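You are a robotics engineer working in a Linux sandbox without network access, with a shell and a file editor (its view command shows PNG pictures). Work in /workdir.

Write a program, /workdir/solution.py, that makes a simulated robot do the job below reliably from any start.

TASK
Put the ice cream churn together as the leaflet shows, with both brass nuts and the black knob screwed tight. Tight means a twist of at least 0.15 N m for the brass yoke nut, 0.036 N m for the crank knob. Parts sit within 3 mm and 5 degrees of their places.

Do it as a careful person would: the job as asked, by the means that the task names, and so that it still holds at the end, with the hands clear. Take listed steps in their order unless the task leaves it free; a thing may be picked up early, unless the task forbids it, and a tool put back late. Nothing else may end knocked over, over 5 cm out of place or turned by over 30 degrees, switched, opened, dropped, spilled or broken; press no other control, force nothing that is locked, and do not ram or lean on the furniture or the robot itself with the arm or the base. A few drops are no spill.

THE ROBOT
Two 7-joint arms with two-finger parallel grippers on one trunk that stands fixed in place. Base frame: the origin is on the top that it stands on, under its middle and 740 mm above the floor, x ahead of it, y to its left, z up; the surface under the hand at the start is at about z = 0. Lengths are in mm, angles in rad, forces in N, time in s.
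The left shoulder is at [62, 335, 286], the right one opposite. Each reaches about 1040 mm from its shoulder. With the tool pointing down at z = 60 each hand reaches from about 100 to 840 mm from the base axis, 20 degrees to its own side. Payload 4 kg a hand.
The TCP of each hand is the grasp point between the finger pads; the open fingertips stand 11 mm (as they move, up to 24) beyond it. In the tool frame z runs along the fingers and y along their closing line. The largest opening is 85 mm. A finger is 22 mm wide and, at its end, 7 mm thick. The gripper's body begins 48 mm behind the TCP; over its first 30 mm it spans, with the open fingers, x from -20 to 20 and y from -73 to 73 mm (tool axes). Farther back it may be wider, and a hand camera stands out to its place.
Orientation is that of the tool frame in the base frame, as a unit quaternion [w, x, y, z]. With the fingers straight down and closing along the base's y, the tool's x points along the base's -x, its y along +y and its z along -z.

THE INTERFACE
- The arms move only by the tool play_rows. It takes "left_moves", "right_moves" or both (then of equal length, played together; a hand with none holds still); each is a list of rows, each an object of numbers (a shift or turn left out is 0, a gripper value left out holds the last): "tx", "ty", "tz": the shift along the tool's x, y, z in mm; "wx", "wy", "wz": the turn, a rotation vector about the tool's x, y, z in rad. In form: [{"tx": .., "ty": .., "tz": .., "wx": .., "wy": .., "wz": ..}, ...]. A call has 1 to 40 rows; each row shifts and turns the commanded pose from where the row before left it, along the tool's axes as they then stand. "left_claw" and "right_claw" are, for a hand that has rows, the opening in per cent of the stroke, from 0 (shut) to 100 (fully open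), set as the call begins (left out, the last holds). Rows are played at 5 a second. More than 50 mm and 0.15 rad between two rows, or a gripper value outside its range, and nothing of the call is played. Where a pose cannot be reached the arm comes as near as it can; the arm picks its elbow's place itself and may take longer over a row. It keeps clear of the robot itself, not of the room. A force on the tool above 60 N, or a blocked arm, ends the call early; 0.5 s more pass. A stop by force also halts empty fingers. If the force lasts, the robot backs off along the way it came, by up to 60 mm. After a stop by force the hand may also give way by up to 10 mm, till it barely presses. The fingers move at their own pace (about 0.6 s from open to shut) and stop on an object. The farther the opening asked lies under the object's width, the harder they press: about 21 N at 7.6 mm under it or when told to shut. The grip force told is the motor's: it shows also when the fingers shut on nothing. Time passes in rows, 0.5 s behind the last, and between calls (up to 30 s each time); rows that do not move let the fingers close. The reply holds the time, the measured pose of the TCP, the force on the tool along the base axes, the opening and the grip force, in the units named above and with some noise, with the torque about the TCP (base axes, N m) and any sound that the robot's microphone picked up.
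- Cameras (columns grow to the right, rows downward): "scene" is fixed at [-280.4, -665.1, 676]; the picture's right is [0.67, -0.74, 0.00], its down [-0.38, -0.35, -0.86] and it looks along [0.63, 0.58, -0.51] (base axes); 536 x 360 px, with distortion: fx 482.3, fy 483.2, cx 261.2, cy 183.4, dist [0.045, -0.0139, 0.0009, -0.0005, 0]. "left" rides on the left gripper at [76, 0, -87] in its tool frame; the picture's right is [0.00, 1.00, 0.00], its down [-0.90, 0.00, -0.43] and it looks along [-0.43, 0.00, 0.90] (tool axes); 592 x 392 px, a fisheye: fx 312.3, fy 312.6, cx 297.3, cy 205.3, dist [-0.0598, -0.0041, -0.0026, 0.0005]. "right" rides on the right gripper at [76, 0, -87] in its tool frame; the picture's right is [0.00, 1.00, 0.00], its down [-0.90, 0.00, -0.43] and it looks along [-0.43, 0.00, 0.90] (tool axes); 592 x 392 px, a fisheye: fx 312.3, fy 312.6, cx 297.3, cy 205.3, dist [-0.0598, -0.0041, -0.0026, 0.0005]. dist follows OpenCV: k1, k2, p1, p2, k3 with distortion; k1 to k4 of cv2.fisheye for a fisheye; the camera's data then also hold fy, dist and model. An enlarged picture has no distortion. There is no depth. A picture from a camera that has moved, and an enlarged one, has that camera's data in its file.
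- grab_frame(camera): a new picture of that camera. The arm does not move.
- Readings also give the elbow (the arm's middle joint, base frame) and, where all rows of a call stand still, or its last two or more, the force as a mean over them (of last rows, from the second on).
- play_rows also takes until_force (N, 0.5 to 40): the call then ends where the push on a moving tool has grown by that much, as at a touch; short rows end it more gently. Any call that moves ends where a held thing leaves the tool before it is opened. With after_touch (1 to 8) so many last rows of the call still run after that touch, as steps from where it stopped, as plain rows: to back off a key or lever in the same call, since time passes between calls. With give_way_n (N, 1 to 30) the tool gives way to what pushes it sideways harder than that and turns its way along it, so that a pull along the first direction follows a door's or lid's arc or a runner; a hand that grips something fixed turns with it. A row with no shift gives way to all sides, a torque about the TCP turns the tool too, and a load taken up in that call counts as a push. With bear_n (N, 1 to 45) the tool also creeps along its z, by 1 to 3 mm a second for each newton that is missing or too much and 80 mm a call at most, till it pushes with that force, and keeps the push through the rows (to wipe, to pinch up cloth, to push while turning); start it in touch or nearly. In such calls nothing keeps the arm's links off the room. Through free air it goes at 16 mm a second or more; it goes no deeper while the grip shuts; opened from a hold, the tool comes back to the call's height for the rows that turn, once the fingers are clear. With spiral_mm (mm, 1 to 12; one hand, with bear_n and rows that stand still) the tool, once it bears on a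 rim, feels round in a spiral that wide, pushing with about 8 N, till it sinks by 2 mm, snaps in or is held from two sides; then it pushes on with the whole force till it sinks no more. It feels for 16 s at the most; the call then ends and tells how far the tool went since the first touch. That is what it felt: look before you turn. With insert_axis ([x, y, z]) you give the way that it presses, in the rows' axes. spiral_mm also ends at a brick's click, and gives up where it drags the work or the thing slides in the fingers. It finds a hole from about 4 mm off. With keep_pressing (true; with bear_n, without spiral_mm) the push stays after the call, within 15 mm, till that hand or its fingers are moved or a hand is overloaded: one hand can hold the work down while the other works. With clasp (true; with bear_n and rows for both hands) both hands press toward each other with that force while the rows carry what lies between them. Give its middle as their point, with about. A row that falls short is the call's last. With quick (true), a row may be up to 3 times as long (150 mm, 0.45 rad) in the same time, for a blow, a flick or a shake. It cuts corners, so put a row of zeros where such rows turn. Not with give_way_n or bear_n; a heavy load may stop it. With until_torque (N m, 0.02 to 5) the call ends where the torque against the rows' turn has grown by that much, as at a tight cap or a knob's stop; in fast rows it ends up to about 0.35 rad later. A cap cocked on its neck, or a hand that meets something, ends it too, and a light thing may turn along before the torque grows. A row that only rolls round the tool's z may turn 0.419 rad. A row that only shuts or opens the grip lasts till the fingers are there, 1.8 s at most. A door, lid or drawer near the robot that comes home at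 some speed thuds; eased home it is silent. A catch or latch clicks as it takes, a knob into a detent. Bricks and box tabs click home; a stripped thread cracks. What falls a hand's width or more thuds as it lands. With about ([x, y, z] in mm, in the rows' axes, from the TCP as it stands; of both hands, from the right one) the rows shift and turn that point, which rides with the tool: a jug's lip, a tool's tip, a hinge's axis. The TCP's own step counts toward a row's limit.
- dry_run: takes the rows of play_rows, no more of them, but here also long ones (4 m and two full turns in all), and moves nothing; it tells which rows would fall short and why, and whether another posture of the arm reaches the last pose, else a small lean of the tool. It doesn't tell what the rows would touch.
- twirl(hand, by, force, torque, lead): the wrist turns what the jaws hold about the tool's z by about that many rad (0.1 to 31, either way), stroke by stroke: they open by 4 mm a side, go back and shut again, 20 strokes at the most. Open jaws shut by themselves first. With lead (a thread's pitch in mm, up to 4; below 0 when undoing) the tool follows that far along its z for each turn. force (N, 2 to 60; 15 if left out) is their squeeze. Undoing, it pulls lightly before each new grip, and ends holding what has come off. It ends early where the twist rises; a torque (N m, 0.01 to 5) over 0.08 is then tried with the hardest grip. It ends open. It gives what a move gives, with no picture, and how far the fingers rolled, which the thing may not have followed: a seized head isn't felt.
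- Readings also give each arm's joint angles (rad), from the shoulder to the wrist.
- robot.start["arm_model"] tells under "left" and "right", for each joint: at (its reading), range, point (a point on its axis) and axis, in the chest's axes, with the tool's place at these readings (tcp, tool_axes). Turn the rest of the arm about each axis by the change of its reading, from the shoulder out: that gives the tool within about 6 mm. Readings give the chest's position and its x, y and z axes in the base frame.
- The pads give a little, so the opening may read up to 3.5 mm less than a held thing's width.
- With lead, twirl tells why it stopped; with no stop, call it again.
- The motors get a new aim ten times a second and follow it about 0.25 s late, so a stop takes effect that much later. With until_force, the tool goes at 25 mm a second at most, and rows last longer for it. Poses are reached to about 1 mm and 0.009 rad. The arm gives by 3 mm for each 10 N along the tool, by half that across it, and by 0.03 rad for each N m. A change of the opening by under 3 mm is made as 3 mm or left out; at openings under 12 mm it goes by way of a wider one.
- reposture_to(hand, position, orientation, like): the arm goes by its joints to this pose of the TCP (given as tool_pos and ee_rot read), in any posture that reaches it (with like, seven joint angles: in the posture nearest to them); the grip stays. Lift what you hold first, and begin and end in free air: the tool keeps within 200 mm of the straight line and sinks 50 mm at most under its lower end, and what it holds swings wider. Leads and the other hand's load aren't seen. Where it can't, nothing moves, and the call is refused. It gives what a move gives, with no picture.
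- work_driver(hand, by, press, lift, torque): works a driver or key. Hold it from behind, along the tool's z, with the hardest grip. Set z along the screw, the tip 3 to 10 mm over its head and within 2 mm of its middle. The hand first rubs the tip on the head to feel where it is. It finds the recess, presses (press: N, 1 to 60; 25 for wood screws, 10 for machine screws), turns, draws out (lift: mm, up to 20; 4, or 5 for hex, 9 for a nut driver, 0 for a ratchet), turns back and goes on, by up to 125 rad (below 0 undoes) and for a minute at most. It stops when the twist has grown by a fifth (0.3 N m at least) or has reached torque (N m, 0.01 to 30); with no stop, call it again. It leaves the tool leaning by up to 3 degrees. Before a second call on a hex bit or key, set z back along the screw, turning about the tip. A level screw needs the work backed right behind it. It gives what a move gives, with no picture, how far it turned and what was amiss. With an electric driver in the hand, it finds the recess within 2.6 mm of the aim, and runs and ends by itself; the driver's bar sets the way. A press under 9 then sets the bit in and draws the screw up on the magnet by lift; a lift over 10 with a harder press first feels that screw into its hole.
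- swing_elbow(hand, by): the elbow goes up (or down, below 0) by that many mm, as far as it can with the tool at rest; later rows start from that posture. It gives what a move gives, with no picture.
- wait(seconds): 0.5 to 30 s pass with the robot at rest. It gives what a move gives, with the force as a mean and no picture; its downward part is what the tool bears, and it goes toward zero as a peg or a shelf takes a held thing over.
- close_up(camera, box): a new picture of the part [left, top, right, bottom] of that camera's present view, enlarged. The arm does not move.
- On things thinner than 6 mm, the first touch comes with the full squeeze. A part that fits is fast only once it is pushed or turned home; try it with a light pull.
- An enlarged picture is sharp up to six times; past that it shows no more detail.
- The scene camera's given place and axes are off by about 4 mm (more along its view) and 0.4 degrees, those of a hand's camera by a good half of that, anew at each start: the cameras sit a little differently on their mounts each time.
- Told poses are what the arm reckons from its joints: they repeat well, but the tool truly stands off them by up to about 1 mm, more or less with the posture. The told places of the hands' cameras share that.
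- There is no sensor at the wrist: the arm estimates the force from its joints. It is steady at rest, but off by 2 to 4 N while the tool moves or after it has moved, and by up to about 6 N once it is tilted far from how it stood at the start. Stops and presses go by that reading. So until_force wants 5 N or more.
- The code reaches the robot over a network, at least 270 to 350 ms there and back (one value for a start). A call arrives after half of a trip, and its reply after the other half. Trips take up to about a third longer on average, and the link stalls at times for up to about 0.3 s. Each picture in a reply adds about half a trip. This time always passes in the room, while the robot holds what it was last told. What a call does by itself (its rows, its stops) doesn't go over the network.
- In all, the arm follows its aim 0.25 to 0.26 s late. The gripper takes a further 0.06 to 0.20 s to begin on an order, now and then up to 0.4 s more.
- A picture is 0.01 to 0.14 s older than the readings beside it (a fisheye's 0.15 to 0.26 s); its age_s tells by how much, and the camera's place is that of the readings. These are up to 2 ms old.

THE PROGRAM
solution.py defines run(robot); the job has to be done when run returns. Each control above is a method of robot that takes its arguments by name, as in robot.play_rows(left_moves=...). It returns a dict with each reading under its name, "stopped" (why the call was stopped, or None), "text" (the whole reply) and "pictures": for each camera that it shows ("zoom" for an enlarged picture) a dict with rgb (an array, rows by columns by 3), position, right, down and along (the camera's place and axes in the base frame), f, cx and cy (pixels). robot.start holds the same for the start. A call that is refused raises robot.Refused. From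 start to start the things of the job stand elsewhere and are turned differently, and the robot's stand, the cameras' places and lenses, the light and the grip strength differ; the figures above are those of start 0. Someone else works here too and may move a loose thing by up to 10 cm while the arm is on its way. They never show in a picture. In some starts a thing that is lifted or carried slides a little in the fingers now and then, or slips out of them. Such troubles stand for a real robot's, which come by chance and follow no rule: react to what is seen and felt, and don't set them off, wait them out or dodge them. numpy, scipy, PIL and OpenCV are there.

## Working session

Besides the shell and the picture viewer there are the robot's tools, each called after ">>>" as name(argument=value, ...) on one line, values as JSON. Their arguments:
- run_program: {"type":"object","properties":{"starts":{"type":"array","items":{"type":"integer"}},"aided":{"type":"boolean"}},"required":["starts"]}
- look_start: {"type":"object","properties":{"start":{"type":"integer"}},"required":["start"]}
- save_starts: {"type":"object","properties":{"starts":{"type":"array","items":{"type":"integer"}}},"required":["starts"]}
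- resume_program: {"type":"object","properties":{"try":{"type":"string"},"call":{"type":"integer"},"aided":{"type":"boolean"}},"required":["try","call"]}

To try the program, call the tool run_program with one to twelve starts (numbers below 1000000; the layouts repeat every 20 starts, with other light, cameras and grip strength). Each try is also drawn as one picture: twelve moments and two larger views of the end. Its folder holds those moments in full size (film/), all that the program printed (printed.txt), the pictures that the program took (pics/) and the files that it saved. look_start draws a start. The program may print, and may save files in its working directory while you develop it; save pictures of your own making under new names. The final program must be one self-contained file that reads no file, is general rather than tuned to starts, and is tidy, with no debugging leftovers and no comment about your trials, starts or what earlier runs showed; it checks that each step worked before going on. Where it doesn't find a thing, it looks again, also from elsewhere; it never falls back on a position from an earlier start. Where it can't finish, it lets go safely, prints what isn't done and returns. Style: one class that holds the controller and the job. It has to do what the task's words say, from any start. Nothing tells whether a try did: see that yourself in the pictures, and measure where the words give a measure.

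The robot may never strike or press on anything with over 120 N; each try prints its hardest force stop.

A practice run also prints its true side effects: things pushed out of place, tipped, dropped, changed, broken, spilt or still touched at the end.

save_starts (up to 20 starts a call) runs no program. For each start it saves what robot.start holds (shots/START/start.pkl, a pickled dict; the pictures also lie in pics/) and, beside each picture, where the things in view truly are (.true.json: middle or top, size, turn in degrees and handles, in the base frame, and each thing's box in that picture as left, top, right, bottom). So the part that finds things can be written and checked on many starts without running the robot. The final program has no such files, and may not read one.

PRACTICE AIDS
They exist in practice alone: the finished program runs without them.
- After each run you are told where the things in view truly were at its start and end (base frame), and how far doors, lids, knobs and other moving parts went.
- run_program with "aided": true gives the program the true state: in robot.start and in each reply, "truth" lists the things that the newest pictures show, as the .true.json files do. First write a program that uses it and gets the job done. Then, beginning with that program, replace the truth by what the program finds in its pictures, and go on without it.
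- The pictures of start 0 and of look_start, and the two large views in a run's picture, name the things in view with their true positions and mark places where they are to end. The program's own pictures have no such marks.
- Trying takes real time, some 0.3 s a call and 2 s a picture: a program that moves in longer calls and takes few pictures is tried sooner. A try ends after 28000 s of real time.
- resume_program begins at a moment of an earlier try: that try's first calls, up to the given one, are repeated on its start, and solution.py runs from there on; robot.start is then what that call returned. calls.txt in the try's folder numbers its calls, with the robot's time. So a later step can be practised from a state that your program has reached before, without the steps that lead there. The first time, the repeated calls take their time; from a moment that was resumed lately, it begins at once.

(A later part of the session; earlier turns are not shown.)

```bash
cd /workdir && ls && wc -l src/*.py
```

```text
__pycache__
dev
pics
runs
shots
solution.py
src
start0
tmp
   241 src/a_geom.py
   170 src/b_parts.py
   167 src/c_fit.py
   189 src/cs_search.py
    78 src/d_arm.py
   199 src/e_plan.py
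   944 src/f_job.py
  1988 total
```

```bash
cd /workdir && cat src/a_geom.py src/b_parts.py
```

```text
"""Puts the ice cream churn together: can, dasher, cover, yoke, nuts, crank, knob.

Every part is known by its shape. The hand cameras find it by matching that shape's edges, on the
table, in the fingers and on the churn. Poses are 4 x 4 matrices, in mm and rad.
"""
import heapq
from functools import cache
from itertools import product
from types import SimpleNamespace as Record

import cv2
import numpy as np
from scipy.ndimage import maximum_filter
from scipy.spatial import ConvexHull, cKDTree
from scipy.spatial.transform import Rotation

HANDS = ("left", "right")
X, Y, Z = np.eye(3)
DEG = np.pi / 180


# ---------------------------------------------------------------- poses

def shift(x, y=None, z=None):
    pose = np.eye(4)
    pose[:3, 3] = x if y is None else (x, y, z)
    return pose


def turn(vector, about=(0, 0, 0)):
    pose = np.eye(4)
    pose[:3, :3] = Rotation.from_rotvec(vector).as_matrix()
    pose[:3, 3] = about - pose[:3, :3] @ about
    return pose


def frame(x, y, z, origin):
    pose = np.eye(4)
    pose[:3] = np.c_[x, y, z, origin]
    return pose


def inverse(pose):
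    back = np.eye(4)
    back[:3, :3] = pose[:3, :3].T
    back[:3, 3] = -pose[:3, :3].T @ pose[:3, 3]
    return back


def apply(pose, points):
    return np.asarray(points, float) @ pose[:3, :3].T + pose[:3, 3]


def rotvec(pose):
    return Rotation.from_matrix(pose[:3, :3]).as_rotvec()


def norm(vectors):
    return np.linalg.norm(vectors, axis=-1)


def unit(vectors):
    return vectors / (norm(vectors)[..., None] + 1e-12)


def wrap(angle, period=2 * np.pi):
    return (angle + period / 2) % period - period / 2


def heading(pose):
    return np.arctan2(pose[1, 0], pose[0, 0])


def lean(pose):
    return np.arccos(np.clip(pose[2, 2], -1, 1))


def angle_between(a, b):
    return np.arccos(np.clip((np.sum(a[:3, :3] * b[:3, :3]) - 1) / 2, -1, 1))


def swing_between(a, b):
    """The least turn that takes one direction into another, as a rotation vector."""
    return unit(np.cross(a, b)) * np.arctan2(norm(np.cross(a, b)), a @ b)


def compass(angle):
    return np.array([np.cos(angle), np.sin(angle), 0.0])


def upright(origin, yaw=0.0):
    return shift(origin) @ turn(Z * yaw)


def pointing_down(origin, yaw=0.0, pitch=0.0):
    """A tool pose: at yaw 0 the camera is on the robot's side; pitch raises the camera."""
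    return upright(origin, yaw) @ turn(Y * (np.pi + pitch))


# ---------------------------------------------------------------- shapes

def solid(corners, creases=True, seen=True):
    """The convex hull of corners, with its edges as rows: two ends, two face normals, sharpness."""
    corners = np.asarray(corners, float)
    hull = ConvexHull(corners)
    faces = hull.equations
    edges = []
    for face, others in enumerate(hull.neighbors if seen else ()):
        for k, other in enumerate(others):
            flat = faces[face, :3] @ faces[other, :3]
            if other > face and flat < 0.99999:
                ends = corners[np.delete(hull.simplices[face], k)].ravel()
                edges.append([*ends, *faces[face, :3], *faces[other, :3], creases and flat < 0.85])
    return Record(edges=edges, planes=np.unique(faces.round(4), axis=0),
                  triangles=corners[hull.simplices])


def block(xs, ys, zs, **options):
    return solid(list(product(xs, ys, zs)), **options)


def circle(radius, z, x=0.0, sides=40):
    angles = np.arange(sides) * 2 * np.pi / sides
    radius = radius / np.cos(np.pi / sides)
    return np.c_[x + radius * np.cos(angles), radius * np.sin(angles), np.full(sides, float(z))]


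def lathe(profile, x=0.0, sides=40, **options):
    return solid(np.vstack([circle(r, z, x, sides) for r, z in profile]), **options)


def mark(corners, normal=Z):
    """A closed line on a face, such as the mouth of a hole."""
    corners = np.asarray(corners, float)
    edges = [[*a, *b, *normal, *normal, True] for a, b in zip(corners, np.roll(corners, -1, 0))]
    return Record(edges=edges, planes=None, triangles=np.zeros((0, 3, 3)))


def square(half, z):
    return [(half, half, z), (-half, half, z), (-half, -half, z), (half, -half, z)]


def shape(pieces, spacing=2.0, grain=5.0):
    """Joins solids and marks: samples along their edges, and a cloud of points on their faces."""
    edges = np.array([edge for piece in pieces for edge in piece.edges], float).reshape(-1, 13)
    spans = edges[:, 3:6] - edges[:, :3]
    counts = np.ceil(norm(spans) / spacing).astype(int)
    row = np.repeat(np.arange(len(edges)), counts)
    along = (np.arange(len(row)) - np.repeat(np.cumsum(counts) - counts, counts) + 0.5) / counts[row]
    solids = [piece for piece in pieces if piece.planes is not None]
    triangles = np.vstack([piece.triangles for piece in solids])
    cloud = []
    for triangle in triangles:
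        n = int(np.ceil(norm(triangle - np.roll(triangle, 1, 0)).max() / grain))
        i, j = np.triu_indices(n + 1)
        cloud.append(np.c_[i, j - i, n - j] @ triangle / n)
    cloud = np.vstack(cloud)
    cloud = cloud[np.unique(np.floor(cloud / grain), axis=0, return_index=True)[1]]
    corners = np.unique(triangles.reshape(-1, 3), axis=0)
    centre = (corners.min(0) + corners.max(0)) / 2
    return Record(points=edges[row, :3] + along[:, None] * spans[row], tangents=unit(spans)[row],
                  normals=edges[row, 6:12].reshape(-1, 2, 3), sharp=edges[row, 12] > 0,
                  lengths=(norm(spans) / counts)[row], solids=[bounded(piece) for piece in solids],
                  cloud=cloud, corners=corners, centre=centre, radius=norm(corners - centre).max())


def bounded(piece):
    corners = piece.triangles.reshape(-1, 3)
    centre = (corners.min(0) + corners.max(0)) / 2
    return Record(planes=piece.planes, corners=np.unique(corners, axis=0), centre=centre,
                  radius=norm(corners - centre).max())


def hidden(solids, points, eye, margin):
    """Which points are hidden from the eye by the solids, each grown by margin."""
    rays = eye - points
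    ways = unit(rays)
    result = np.zeros(len(points), bool)
    for body in solids:
        near = norm(np.cross(body.centre - points, ways)) < body.radius + abs(margin)
        near = np.flatnonzero(near & ~result)
        if len(near):
            outside = points[near] @ body.planes[:, :3].T + body.planes[:, 3] - margin
            rate = rays[near] @ body.planes[:, :3].T + 1e-9
            reach = -outside / rate
            enter = np.where(rate < 0, reach, 0).max(1)
            leave = np.where(rate > 0, reach, 1).min(1)
            result[near] = np.maximum(enter, 0) < np.minimum(leave, 1)
    return result


def fingertip(opening):
    """How far the fingertips stand beyond the TCP."""
    return 23.6 - 57.2 + np.sqrt(57.2 ** 2 - (opening / 2 - 5.3) ** 2)


def hand_boxes(opening):
    """The hand as boxes (low corner, high corner) in the tool frame; y is mirrored. Pads first."""
    half, tip = opening / 2, fingertip(opening)
    return np.array([
        [(-11, half, tip - 38), (11, half + 7.5, tip)],
        [(-8, half + 7, tip - 40), (8, half + 14.5, tip - 6.5)],
        [(-18, half + 1, tip - 60), (18, half + 17, tip - 36.5)],
        [(-15, half + 10, tip - 70), (15, half + 35, tip - 43)],
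        [(-20, 0, -96), (20, 62 + 0.16 * opening, -48)],
        [(-40, 0, -300), (40, 42, -92)],
        [(40, 0, -126), (100, 16, -84)],
        [(-54, 0, -122), (-40, 16, -84)],
        [(40, 0, -170), (74, 49, -142)],
        [(-60, 0, -370), (60, 65, -260)]], float)


# ---------------------------------------------------------------- pictures

def project(view, points):
    """Pixels of points given in the base frame."""
    x, y, z = ((points - view.pose[:3, 3]) @ view.pose[:3, :3]).T
    if view.fisheye is None:
        scale = 1 / np.maximum(z, 1.0)
    else:
        radius = np.hypot(x, y) + 1e-9
        angle = np.arctan2(radius, z)
        bent = np.minimum(angle, 1.2) ** 2
        scale = angle * np.polyval([*view.fisheye[::-1], 1], bent) / radius
    return np.stack([x * scale, y * scale], -1) * view.focal + view.middle


def sample(image, pixels):
    pixels = pixels.astype(np.float32)
    return cv2.remap(image, pixels[..., 0], pixels[..., 1], cv2.INTER_LINEAR,
                     borderMode=cv2.BORDER_REPLICATE)


def in_picture(view, pixels, border=6):
    rows, columns = view.image.shape[:2]
    inside = (pixels > border).all(-1) & (pixels < (columns - border, rows - border)).all(-1)
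    if view.fisheye is not None:
        inside &= norm(pixels - view.middle) < 0.92 * view.focal[0]
    return inside


# ---------------------------------------------------------------- the things

STUD_X, STUD_TOP, LUG_TOP = 88.1, 144.0, 124.0
FOOT, BAR_TOP, YOKE_TOP = 5.5, 26.6, 35.0
DASHER_TOP, CRANK_REACH, BOARD_TOP = 165.0, 56.1, 9.0
BOARDS, NUTS = ("first board", "second board"), ("first nut", "second nut")


def pail_shape():
    pieces = [mark(circle(radius, z, sides=60))
              for radius, z in ((74.1, 122), (65, 122), (40.1, 33.6), (36.9, 33.6), (63.7, 0))]
    for k in range(20):
        pieces.append(solid([(radius * np.cos(angle), radius * np.sin(angle), z)
                             for angle in np.array([k - 0.02, k + 1.02]) * np.pi / 10
                             for radius, z in ((73.6, 122), (66.5, 122), (63.7, 0), (54, 0))], seen=False))
    pieces.append(lathe([(55, 0), (55, 13.5)], sides=16, seen=False))
    for side in (-1, 1):
        pieces += [block((side * 70.3, side * 100.9), (-12.8, 12.8), (109, LUG_TOP), creases=False),
                   lathe([(3, LUG_TOP), (3, 143), (2, STUD_TOP)], side * STUD_X, 24, creases=False)]
    return shape(pieces, 3.0)


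def stud_shape():
    return shape([lathe([(3, LUG_TOP + FOOT), (3, 143), (2, STUD_TOP)], sides=24, creases=False)], 0.7)


def robot_shape(shoulders):
    """The robot's trunk and the arms' pillars, which hand and load have to keep clear of."""
    pieces = [lathe([(50, 0), (50, 70)], sides=12), block((-118, 86), (-34, 34), (70, 104)),
              solid(np.vstack([circle(20, 100, sides=12), circle(28, 600, -135, 12)]))]
    pieces += [solid(np.vstack([circle(58, z, sides=12) for z in (0, height + 60)]) + (x, y, 0))
               for x, y, height in shoulders]
    return shape(pieces, 500, 15)


def can_shape():
    return shape([lathe([(27.5, 0), (29, 1.5), (29, 108)]), mark(circle(27, 108))], 2.5)


def shaft_pieces(start):
    return [lathe([(4.45, start), (4.45, 140.6), (3.5, 141.6)], sides=24, creases=False),
            block((-2.9, 2.9), (-2.9, 2.9), (141.6, 153.2)),
            lathe([(2.5, 153.2), (2.5, 164), (1.6, DASHER_TOP)], sides=24, creases=False)]


def dasher_shape():
    pieces = shaft_pieces(0)
    for side in (-1, 1):
        bars = [((side * 18.1, side * 24.65), (-1.8, 1.8), (2.3, 84.9))]
        bars += [((side * 4, side * 18.1), (-1.4, 1.4), z) for z in ((0, 6.6), (38.5, 45.8), (77.7, 84.5))]
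        for out, across, z in bars:
            pieces += [block(out, across, z, creases=False), block(across, out, z, creases=False)]
    return shape(pieces, 1.2, 4.0)


def cover_shape():
    return shape([lathe([(23.5, 0), (25.7, 3), (25.7, 5.9)], creases=False),
                  lathe([(29.6, 5.9), (29.6, 8.9), (12, 12.9)]), lathe([(12, 12.9), (12, 24)]),
                  mark(circle(5.25, 24, sides=24)), mark(circle(5.25, 0, sides=24), -Z)], 2.0, 3.0)


def yoke_shape():
    pieces = [lathe([(25.85, 20.9), (25.85, 31.8), (10, YOKE_TOP)], creases=False),
              mark(circle(5.05, YOKE_TOP, sides=24))]
    for side in (-1, 1):
        pieces += [block((side * 69.9, side * 101), (-14, 14), (0, FOOT)),
                   block((side * 63.3, side * 69.9), (-14, 14), (0, 24.6), creases=False),
                   block((side * 15, side * 69.6), (-14, 14), (19, BAR_TOP)),
                   mark(circle(3.95, FOOT, side * STUD_X, 24))]
    return shape(pieces, 2.5, 4.0)


def nut_shape():
    return shape([lathe([(12, 4.4), (13.7, 6.3), (13.7, 14.2), (12, 17)], creases=False),
                  lathe([(7.4, 0), (7.4, 4.4)], sides=24), mark(circle(12, 17)), mark(circle(12.6, 4.4), -Z),
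                  mark(circle(3.35, 17, sides=24)), mark(circle(3.35, 0, sides=24), -Z)], 1.5, 3.0)


def crank_shape():
    handle = [(5.5, 6.9), (8.9, 14.4), (10.3, 32.3), (7.45, 40.8), (6.2, 42)]
    return shape([lathe([(11.7, 0), (11.7, 12.2)]), block((10, 66), (-5.4, 5.4), (0, 6.9)),
                  lathe(handle, CRANK_REACH, 24, creases=False),
                  mark(square(3.17, 12.2)), mark(square(3.17, 0), -Z)], 1.5, 3.0)


def knob_shape():
    head = [(11.6, 15), (12.8, 16.6), (12.8, 24.5), (11.7, 26.4), (6, 29)]
    return shape([lathe([(8.8, 0), (8.8, 15)], sides=32), lathe(head, sides=32, creases=False),
                  mark(circle(2.8, 0, sides=24), -Z)], 1.5, 3.0)


def board_shape():
    return shape([block((-110, 110), (-100, 100), (0, BOARD_TOP))], 6.0, 6.0)


def leaflet_shape():
    slope = np.array([0.5, 0, 0.866])
    face = np.cross(Y, -slope)
    pieces = [solid([s * slope + y * Y + x * X for s in (0, 305) for y in (-210, 210) for x in (0, 4)]),
              block((4, 193), (-210, 210), (0, 4), seen=False),
              solid([(x, y, z) for x, z in ((5, 0), (150, 0), (150, 250)) for y in (-205, 205)], seen=False)]
    for low, high, width in ((4, 93, 203), (93, 182, 101.5), (182, 271, 101.5), (93, 271, 203), (4, 271, 0.1)):
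        corners = ((low, -width), (low, width), (high, width), (high, -width))
        pieces.append(mark([s * slope + y * Y + 0.3 * face for s, y in corners], face))
    return shape(pieces, 8.0, 8.0)


def rounded(half_x, half_y, radius, z):
    ring = circle(radius, z, sides=28) @ turn(Z * np.pi / 28)[:3, :3]
    return ring + np.sign(ring) * (half_x - radius, half_y - radius, 0)


def basket_shape():
    laundry = np.vstack([rounded(90, 75, 40, 45), rounded(50, 45, 40, 110)])
    return shape([solid(np.vstack([rounded(117, 97, 24, 0), rounded(122.5, 102.5, 28, 45)])),
                  mark(rounded(119, 99, 25, 45)), solid(laundry, seen=False)], 6.0, 5.0)


def thing(body, period, rests=((0, 0),), grips=(), steady=0, colour=None):
    """period: the turn after which it looks the same, 0 if round. rests: its tilts and rolls on the table.
    grips: where the fingers may hold it. steady: the tilt from which it falls back upright. Angles in degrees."""
    poses = []
    for (tilt, roll), ground in product(rests, (0, BOARD_TOP) if grips else (0,)):
        poses.append(resting(body, turn(Y * tilt * DEG) @ turn(Z * roll * DEG), ground))
    return Record(body=body, period=period * DEG, rests=poses, grips=grips, steady=steady * DEG, colour=colour,
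                  pose=None, ruled_out=[], dead_ends=[])


def grip(width, low, high, at=(0, 0, 0), crosswise=False, ways=None, last=False):
    """A stretch from low to high along a part's z, or crosswise along its x, through the point `at`.
    ways: the closing directions allowed, if not all. last: whether the part can be mounted in this grip."""
    return Record(width=width, low=low, high=high, axes=shift(at) @ turn(Y * crosswise * np.pi / 2),
                  ways=ways, last=last, crosswise=crosswise)


def resting(body, pose, ground=0.0):
    """The pose shifted so that the shape's middle is over the origin and its foot on the ground."""
    middle = apply(pose, body.centre)
    return shift(-middle[0], -middle[1], ground - apply(pose, body.corners)[:, 2].min()) @ pose


def catalogue():
    """All things on the table, in the order in which they are looked for."""
    leaning = ((0, 0), (90, 45), (90, 0), (40, 0), (40, 45), (60, 0), (60, 45))
    askew = [(15, roll) for roll in range(0, 360, 60)]
    things = {"pail": thing(pail_shape(), 180), "leaflet": thing(leaflet_shape(), 360),
              "basket": thing(basket_shape(), 180)}
    things.update({name: thing(board_shape(), 180) for name in BOARDS})
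    faces, flanks = (0, 180), (90, 270)
    things.update(
        yoke=thing(yoke_shape(), 180, ((0, 0), (180, 0), (60, 90), (14, 90)), [
            grip(49.5, 20.9, 31.8, ways=flanks, last=True), grip(28, -55, 55, (0, 0, 23), True, flanks),
            grip(7.6, 38, 50, (0, 0, 22.8), True, faces), grip(7.6, -50, -38, (0, 0, 22.8), True, faces)], 24),
        can=thing(can_shape(), 0, ((0, 0), (90, 0)), [grip(58, 76, 108, last=True), grip(58, 4, 76)]),
        dasher=thing(dasher_shape(), 90, leaning, [
            grip(8.9, 120, 141, last=True), grip(8.9, 98, 120), grip(49.3, 10, 80, ways=faces + flanks),
            grip(37.4, 10, 80, ways=(45, 135, 225, 315))]),
        cover=thing(cover_shape(), 0, ((0, 0), (180, 0), (14, 0), (139, 0)), [
            grip(24, 12.9, 24, last=True), grip(59, 5, 10), grip(24, -8, 8, (0, 0, 12), True, faces)], 50),
        crank=thing(crank_shape(), 360, ((0, 0), (85, 90), (85, -90), (153, 180), *askew), [
            grip(23.6, 0, 12.2, ways=flanks, last=True), grip(20, 16, 36, (CRANK_REACH, 0, 0)),
            grip(12.2, -7, 7, (0, 0, 6.1), True, faces), grip(6.9, 20, 38, (0, 0, 3.5), True, faces),
            grip(10.8, 20, 38, (0, 0, 3.5), True, flanks)], 24),
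        knob=thing(knob_shape(), 0, ((0, 0), (180, 0), (78, 0), (98, 0)), [
            grip(25.6, 16.6, 24.5, last=True), grip(29, -4, 4, (0, 0, 14.5), True, faces)], 12, "black"))
    for name in NUTS:
        things[name] = thing(nut_shape(), 0, ((0, 0), (180, 0), (45, 0), (90, 0)), [
            grip(27.2, 6.3, 14.2, last=True), grip(17, -5, 5, (0, 0, 8.5), True, faces)], 16, "brass")
    return things
```

```bash
cd /workdir && cat src/e_plan.py
```

```text
# ---------------------------------------------------------------- room for the hand, and grips

BOX_SLACK = np.array([1.5, 1.5, 2.5, 3, 6, 8, 8, 8, 8, 12])
SPARE, RUN_UP, PUSH, CEILING, WIDE_OPEN = 16.0, 35.0, 45.0, 222.0, 85.0


@cache
def hand_corners(opening):
    """The corners of the hand's boxes, box by box."""
    corners = np.array([list(product(*box.T)) for box in hand_boxes(opening)])
    return np.concatenate([corners, corners * (1, -1, 1)], 1)


def hand_shape(boxes, grain=500):
    return shape([block(box[:, 0], side * box[:, 1], box[:, 2], creases=False)
                  for box in boxes for side in (-1, 1)], 500, grain)


def ground(boards, points, margin=2.0):
    """The height of the table, or of a board, under the points."""
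    on_board = np.zeros(points.shape[:-1], bool)
    for pose in boards:
        on_board |= (np.abs(apply(inverse(pose), points)[..., :2]) < np.array([110, 100]) + margin).all(-1)
    return on_board * BOARD_TOP


def clearance(scene, tool, opening, load=None):
    """The room in mm that a hand and its load (points in the tool frame) have to spare."""
    corners = apply(tool, hand_corners(opening))
    if ((corners[..., 2] - ground(scene.boards, corners)).min(1) < BOX_SLACK).any():
        return -10.0
    room = (box_gaps(hand_boxes(opening), tool, scene.columns) - BOX_SLACK).min()
    if load is not None and room > -1:
        room = min(room, scene.tree.query(apply(tool, load), distance_upper_bound=40)[0].min() - 3)
    return min(room, 30.0)


def least_room(scene, tools, opening, load=None):
    return min(clearance(scene, tool, opening, load) for tool in tools)


def lowest(tool, opening, load=None):
    low = apply(tool, hand_corners(opening))[..., 2].min()
    return low if load is None else min(low, apply(tool, load)[:, 2].min())


def raised(tool, level, opening, load, way=Z):
    return shift(way * max(0, level - lowest(tool, opening, load))) @ tool


def ways_up(scene, tool, opening, load, way, heights):
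    """Paths from a pose to travelling height: straight and, for a leaning tool, straightening it."""
    yield [tool, raised(tool, CEILING, opening, load, way)]
    for height in heights[1:] if tool[2, 2] > -0.98 else ():
        bend = shift(way * height) @ tool
        top = raised(turn(swing_between(tool[:3, 2], -Z), bend[:3, 3]) @ bend, CEILING, opening, load, way)
        if least_room(scene, between(bend, top, 20), opening, load) > 3:
            yield [tool, bend, top]
            return


def ways_out(scene, arm, tool, opening, load):
    """The room above a pose in the freest direction that the arm can follow, and the paths that way."""
    ways = [Z] + [Z + 0.35 * compass(angle) for angle in np.arange(8) * np.pi / 4]
    if tool[2, 2] < -0.6:
        ways.insert(1, tool[:3, 2] / tool[2, 2])
    heights = np.arange(12, max(13, CEILING + 10 - lowest(tool, opening, load)), 22)
    room, best = -np.inf, []
    for way in ways:
        gap = least_room(scene, [shift(way * height) @ tool for height in heights], opening, load)
        if gap > room + 1.5:
            paths = ways_up(scene, tool, opening, load, way, heights)
            if paths := [path for path in paths if np.isfinite(strain(arm, path[1:])).all()]:
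                room, best = gap, paths
        if room > 2:
            break
    return room, best


def way_across(scene, arm, start, goal, opening, load, long_way):
    """The lowest free path between the tops of two ways out, bowed away from the shoulder; None if there is none."""
    for level in CEILING + np.arange(0, 200, 25):
        up, down = (raised(pose, level, opening, load) for pose in (start, goal))
        path = np.array([up, *between(up, down, long_way=long_way)])
        spokes = path[:, :2, 3] - arm.shoulder[:2]
        least = np.minimum(np.linspace(*norm(spokes[[0, -1]]), len(path)), 450)
        path[:, :2, 3] += unit(spokes) * np.maximum(0, least - norm(spokes))[:, None]
        if all(lowest(pose, opening, load) > CEILING - 5 and clearance(scene, pose, opening, load) > 3
               for pose in path[1:]):
            return list(path)
    return None


def crowding(room):
    """What it costs to have only this much room."""
    return max(0.0, 1 - room / 8) ** 2 * 2 if room >= 0 else np.inf


def strain(arm, tools):
    """What it costs an arm to reach each of the poses."""
    room = postures(arm, tools)[1].max(1)
    return np.where(room > 0.05, 5 * np.maximum(0, 0.35 - room), np.inf)


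def cheapest_first(options, *further_costs):
    """Yields (cost, option) from such pairs by rising cost, with further costs reckoned only as needed."""
    heap = [(cost, 0, k, option) for k, (cost, option) in enumerate(options) if np.isfinite(cost)]
    heapq.heapify(heap)
    while heap:
        cost, stage, k, option = heapq.heappop(heap)
        if stage == len(further_costs):
            yield cost, option
        elif np.isfinite(cost := cost + further_costs[stage](option)):
            heapq.heappush(heap, (cost, stage + 1, k, option))


def drawn_back(tool):
    """Where opened fingers go to be clear of a part: level if one of them is under it."""
    way = tool[:3, 2] * (1, 1, abs(tool[2, 1]) < 0.6)
    return shift(-RUN_UP * unit(way)) @ tool


def lowering(hand, tool):
    """The plan to lower a load till the tool is at this pose, and to leave it there."""
    return Record(hand=hand, goal=shift(0, 0, 25) @ tool, then=[tool, drawn_back(tool)], opening=None)


def pad_places(site, pitch):
    """The ways to lay the pads on a grip at this pitch, best first: (cost, tool pose about the grip's axis)."""
    stretch = np.linspace(site.low, site.high, 40)
    length = site.high - site.low
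    places = {}
    heights = np.linspace(site.high, site.low, int(length / 10) + 3)
    for height, bite in product(heights, (1, 2.5, 4, 6, 8, 10, 14, 20, 28)):
        aside, depth = np.sin(pitch) * (stretch - height), np.cos(pitch) * (stretch - height) + bite
        on_pad = (np.abs(aside) < 10) & (depth > 1) & (depth < 34)
        covered = on_pad.mean() * length
        if covered > 3.5 and (abs(pitch) > 0.6 or site.crosswise or height - bite * np.cos(pitch) > 1.5):
            cost = 2 * max(0, 1 - covered / min(length, 18)) + abs(aside[on_pad].mean()) / 12
            cost += max(0, 1 - depth[on_pad].mean() / 10) + bite / 200
            tool = pointing_down((0, 0, height), 0, pitch) @ shift(0, 0, bite - fingertip(site.width))
            places[tuple(np.round(tool[:3, 3] / 1.5))] = cost, tool
    return sorted(places.values(), key=lambda place: place[0])


def fits_fingers(body, site, tool):
    """Whether the fingers can come round a part and shut on it, the tool's pose being in its frame."""
    trials = ((site.width + 4, 0), (site.width + SPARE / 2, 0), (site.width + SPARE / 2, RUN_UP / 2))
    return all(box_gaps(hand_boxes(opening), tool @ shift(0, 0, -back), body.cloud.T).min() > 0.7
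               for opening, back in trials)


def approaches(item):
    """The sides from which to take hold of a part where it lies, from above or aslant."""
    for site, pitch in product(item.grips, np.arange(-165, 181, 15) * DEG):
        up = (item.pose @ site.axes)[2, :3]
        places, level = pad_places(site, pitch), np.arctan2(up[0], -up[1])
        ways = level + np.arange(0, 360, 15) * DEG if site.ways is None else np.array(site.ways) * DEG
        for way in ways if places else ():
            spin = site.axes @ turn(Z * (way - np.pi / 2))
            tool = item.pose @ spin @ places[0][1]
            if tool[2, 2] < -0.4 and abs(tool[2, 1]) < 0.6:
                yield Record(site=site, pitch=pitch, spin=spin, places=places, tool=tool, grasp=None,
                             cost=0.6 * (1 + tool[2, 2]) + 3 * abs(tool[2, 1]))


def best_grasp(scene, item, approach):
    """The firmest grasp from this side that the part and its surroundings leave room for."""
    site, best = approach.site, Record(cost=np.inf)
    for (cost, place), spare in product(approach.places, (SPARE, SPARE / 2)):
        cost, tool, room = cost + (spare < SPARE), item.pose @ approach.spin @ place, np.inf
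        for opening, back in ((site.width, 0), (site.width + spare, 0), (site.width + spare, RUN_UP)):
            if cost + crowding(room) < best.cost:
                room = min(room, clearance(scene, tool @ shift(0, 0, -back), opening))
        if cost + crowding(room) < best.cost and fits_fingers(item.body, site, approach.spin @ place):
            best = Record(cost=cost + crowding(room), site=site, place=place, tool=approach.spin @ place,
                          opening=site.width + spare)
    return best


def set_down_poses(item, load):
    """How a part in hand can be let go of over the table, best first: (cost, its pose).
    Best so that it ends upright, else nearer to that than it was, else only somewhere roomier."""
    axes = [side * unit(axis) for axis in load.held[:2, :3] * (1, 1, 0) if norm(axis) > 0.2 for side in (1, -1)]
    tilts, ways = (item.steady / 2, item.steady, 76 * DEG, 90 * DEG, 105 * DEG), []
    for attitude in (np.eye(4), load.origin, *(turn(axis * tilt) for axis, tilt in product(axes, tilts) if tilt)):
        rise, tilt = -attitude[2, :3] @ load.held[2, :3], lean(attitude)
        if rise > -0.05:
            pose = resting(item.body, attitude)
            heights = apply(pose @ inverse(load.held), hand_corners(load.site.width + SPARE))[..., 2].min(1)
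            drop = max(0, (BOX_SLACK - heights).max() + 2)
            cost, middle = 2 * tilt / (item.steady + 0.01), apply(pose, item.body.centre)[2]
            if cost > 2:
                cost = 5 + tilt + middle / 12 + 15 * (tilt > lean(load.origin) - 0.4)
            if drop < 2 + item.body.radius / 2 and (middle < 45 or tilt == 0):
                ways.append((cost + drop / 4 + 2 * (1 - rise) ** 2, shift(0, 0, drop) @ pose))
    return sorted(ways, key=lambda way: way[0])
```

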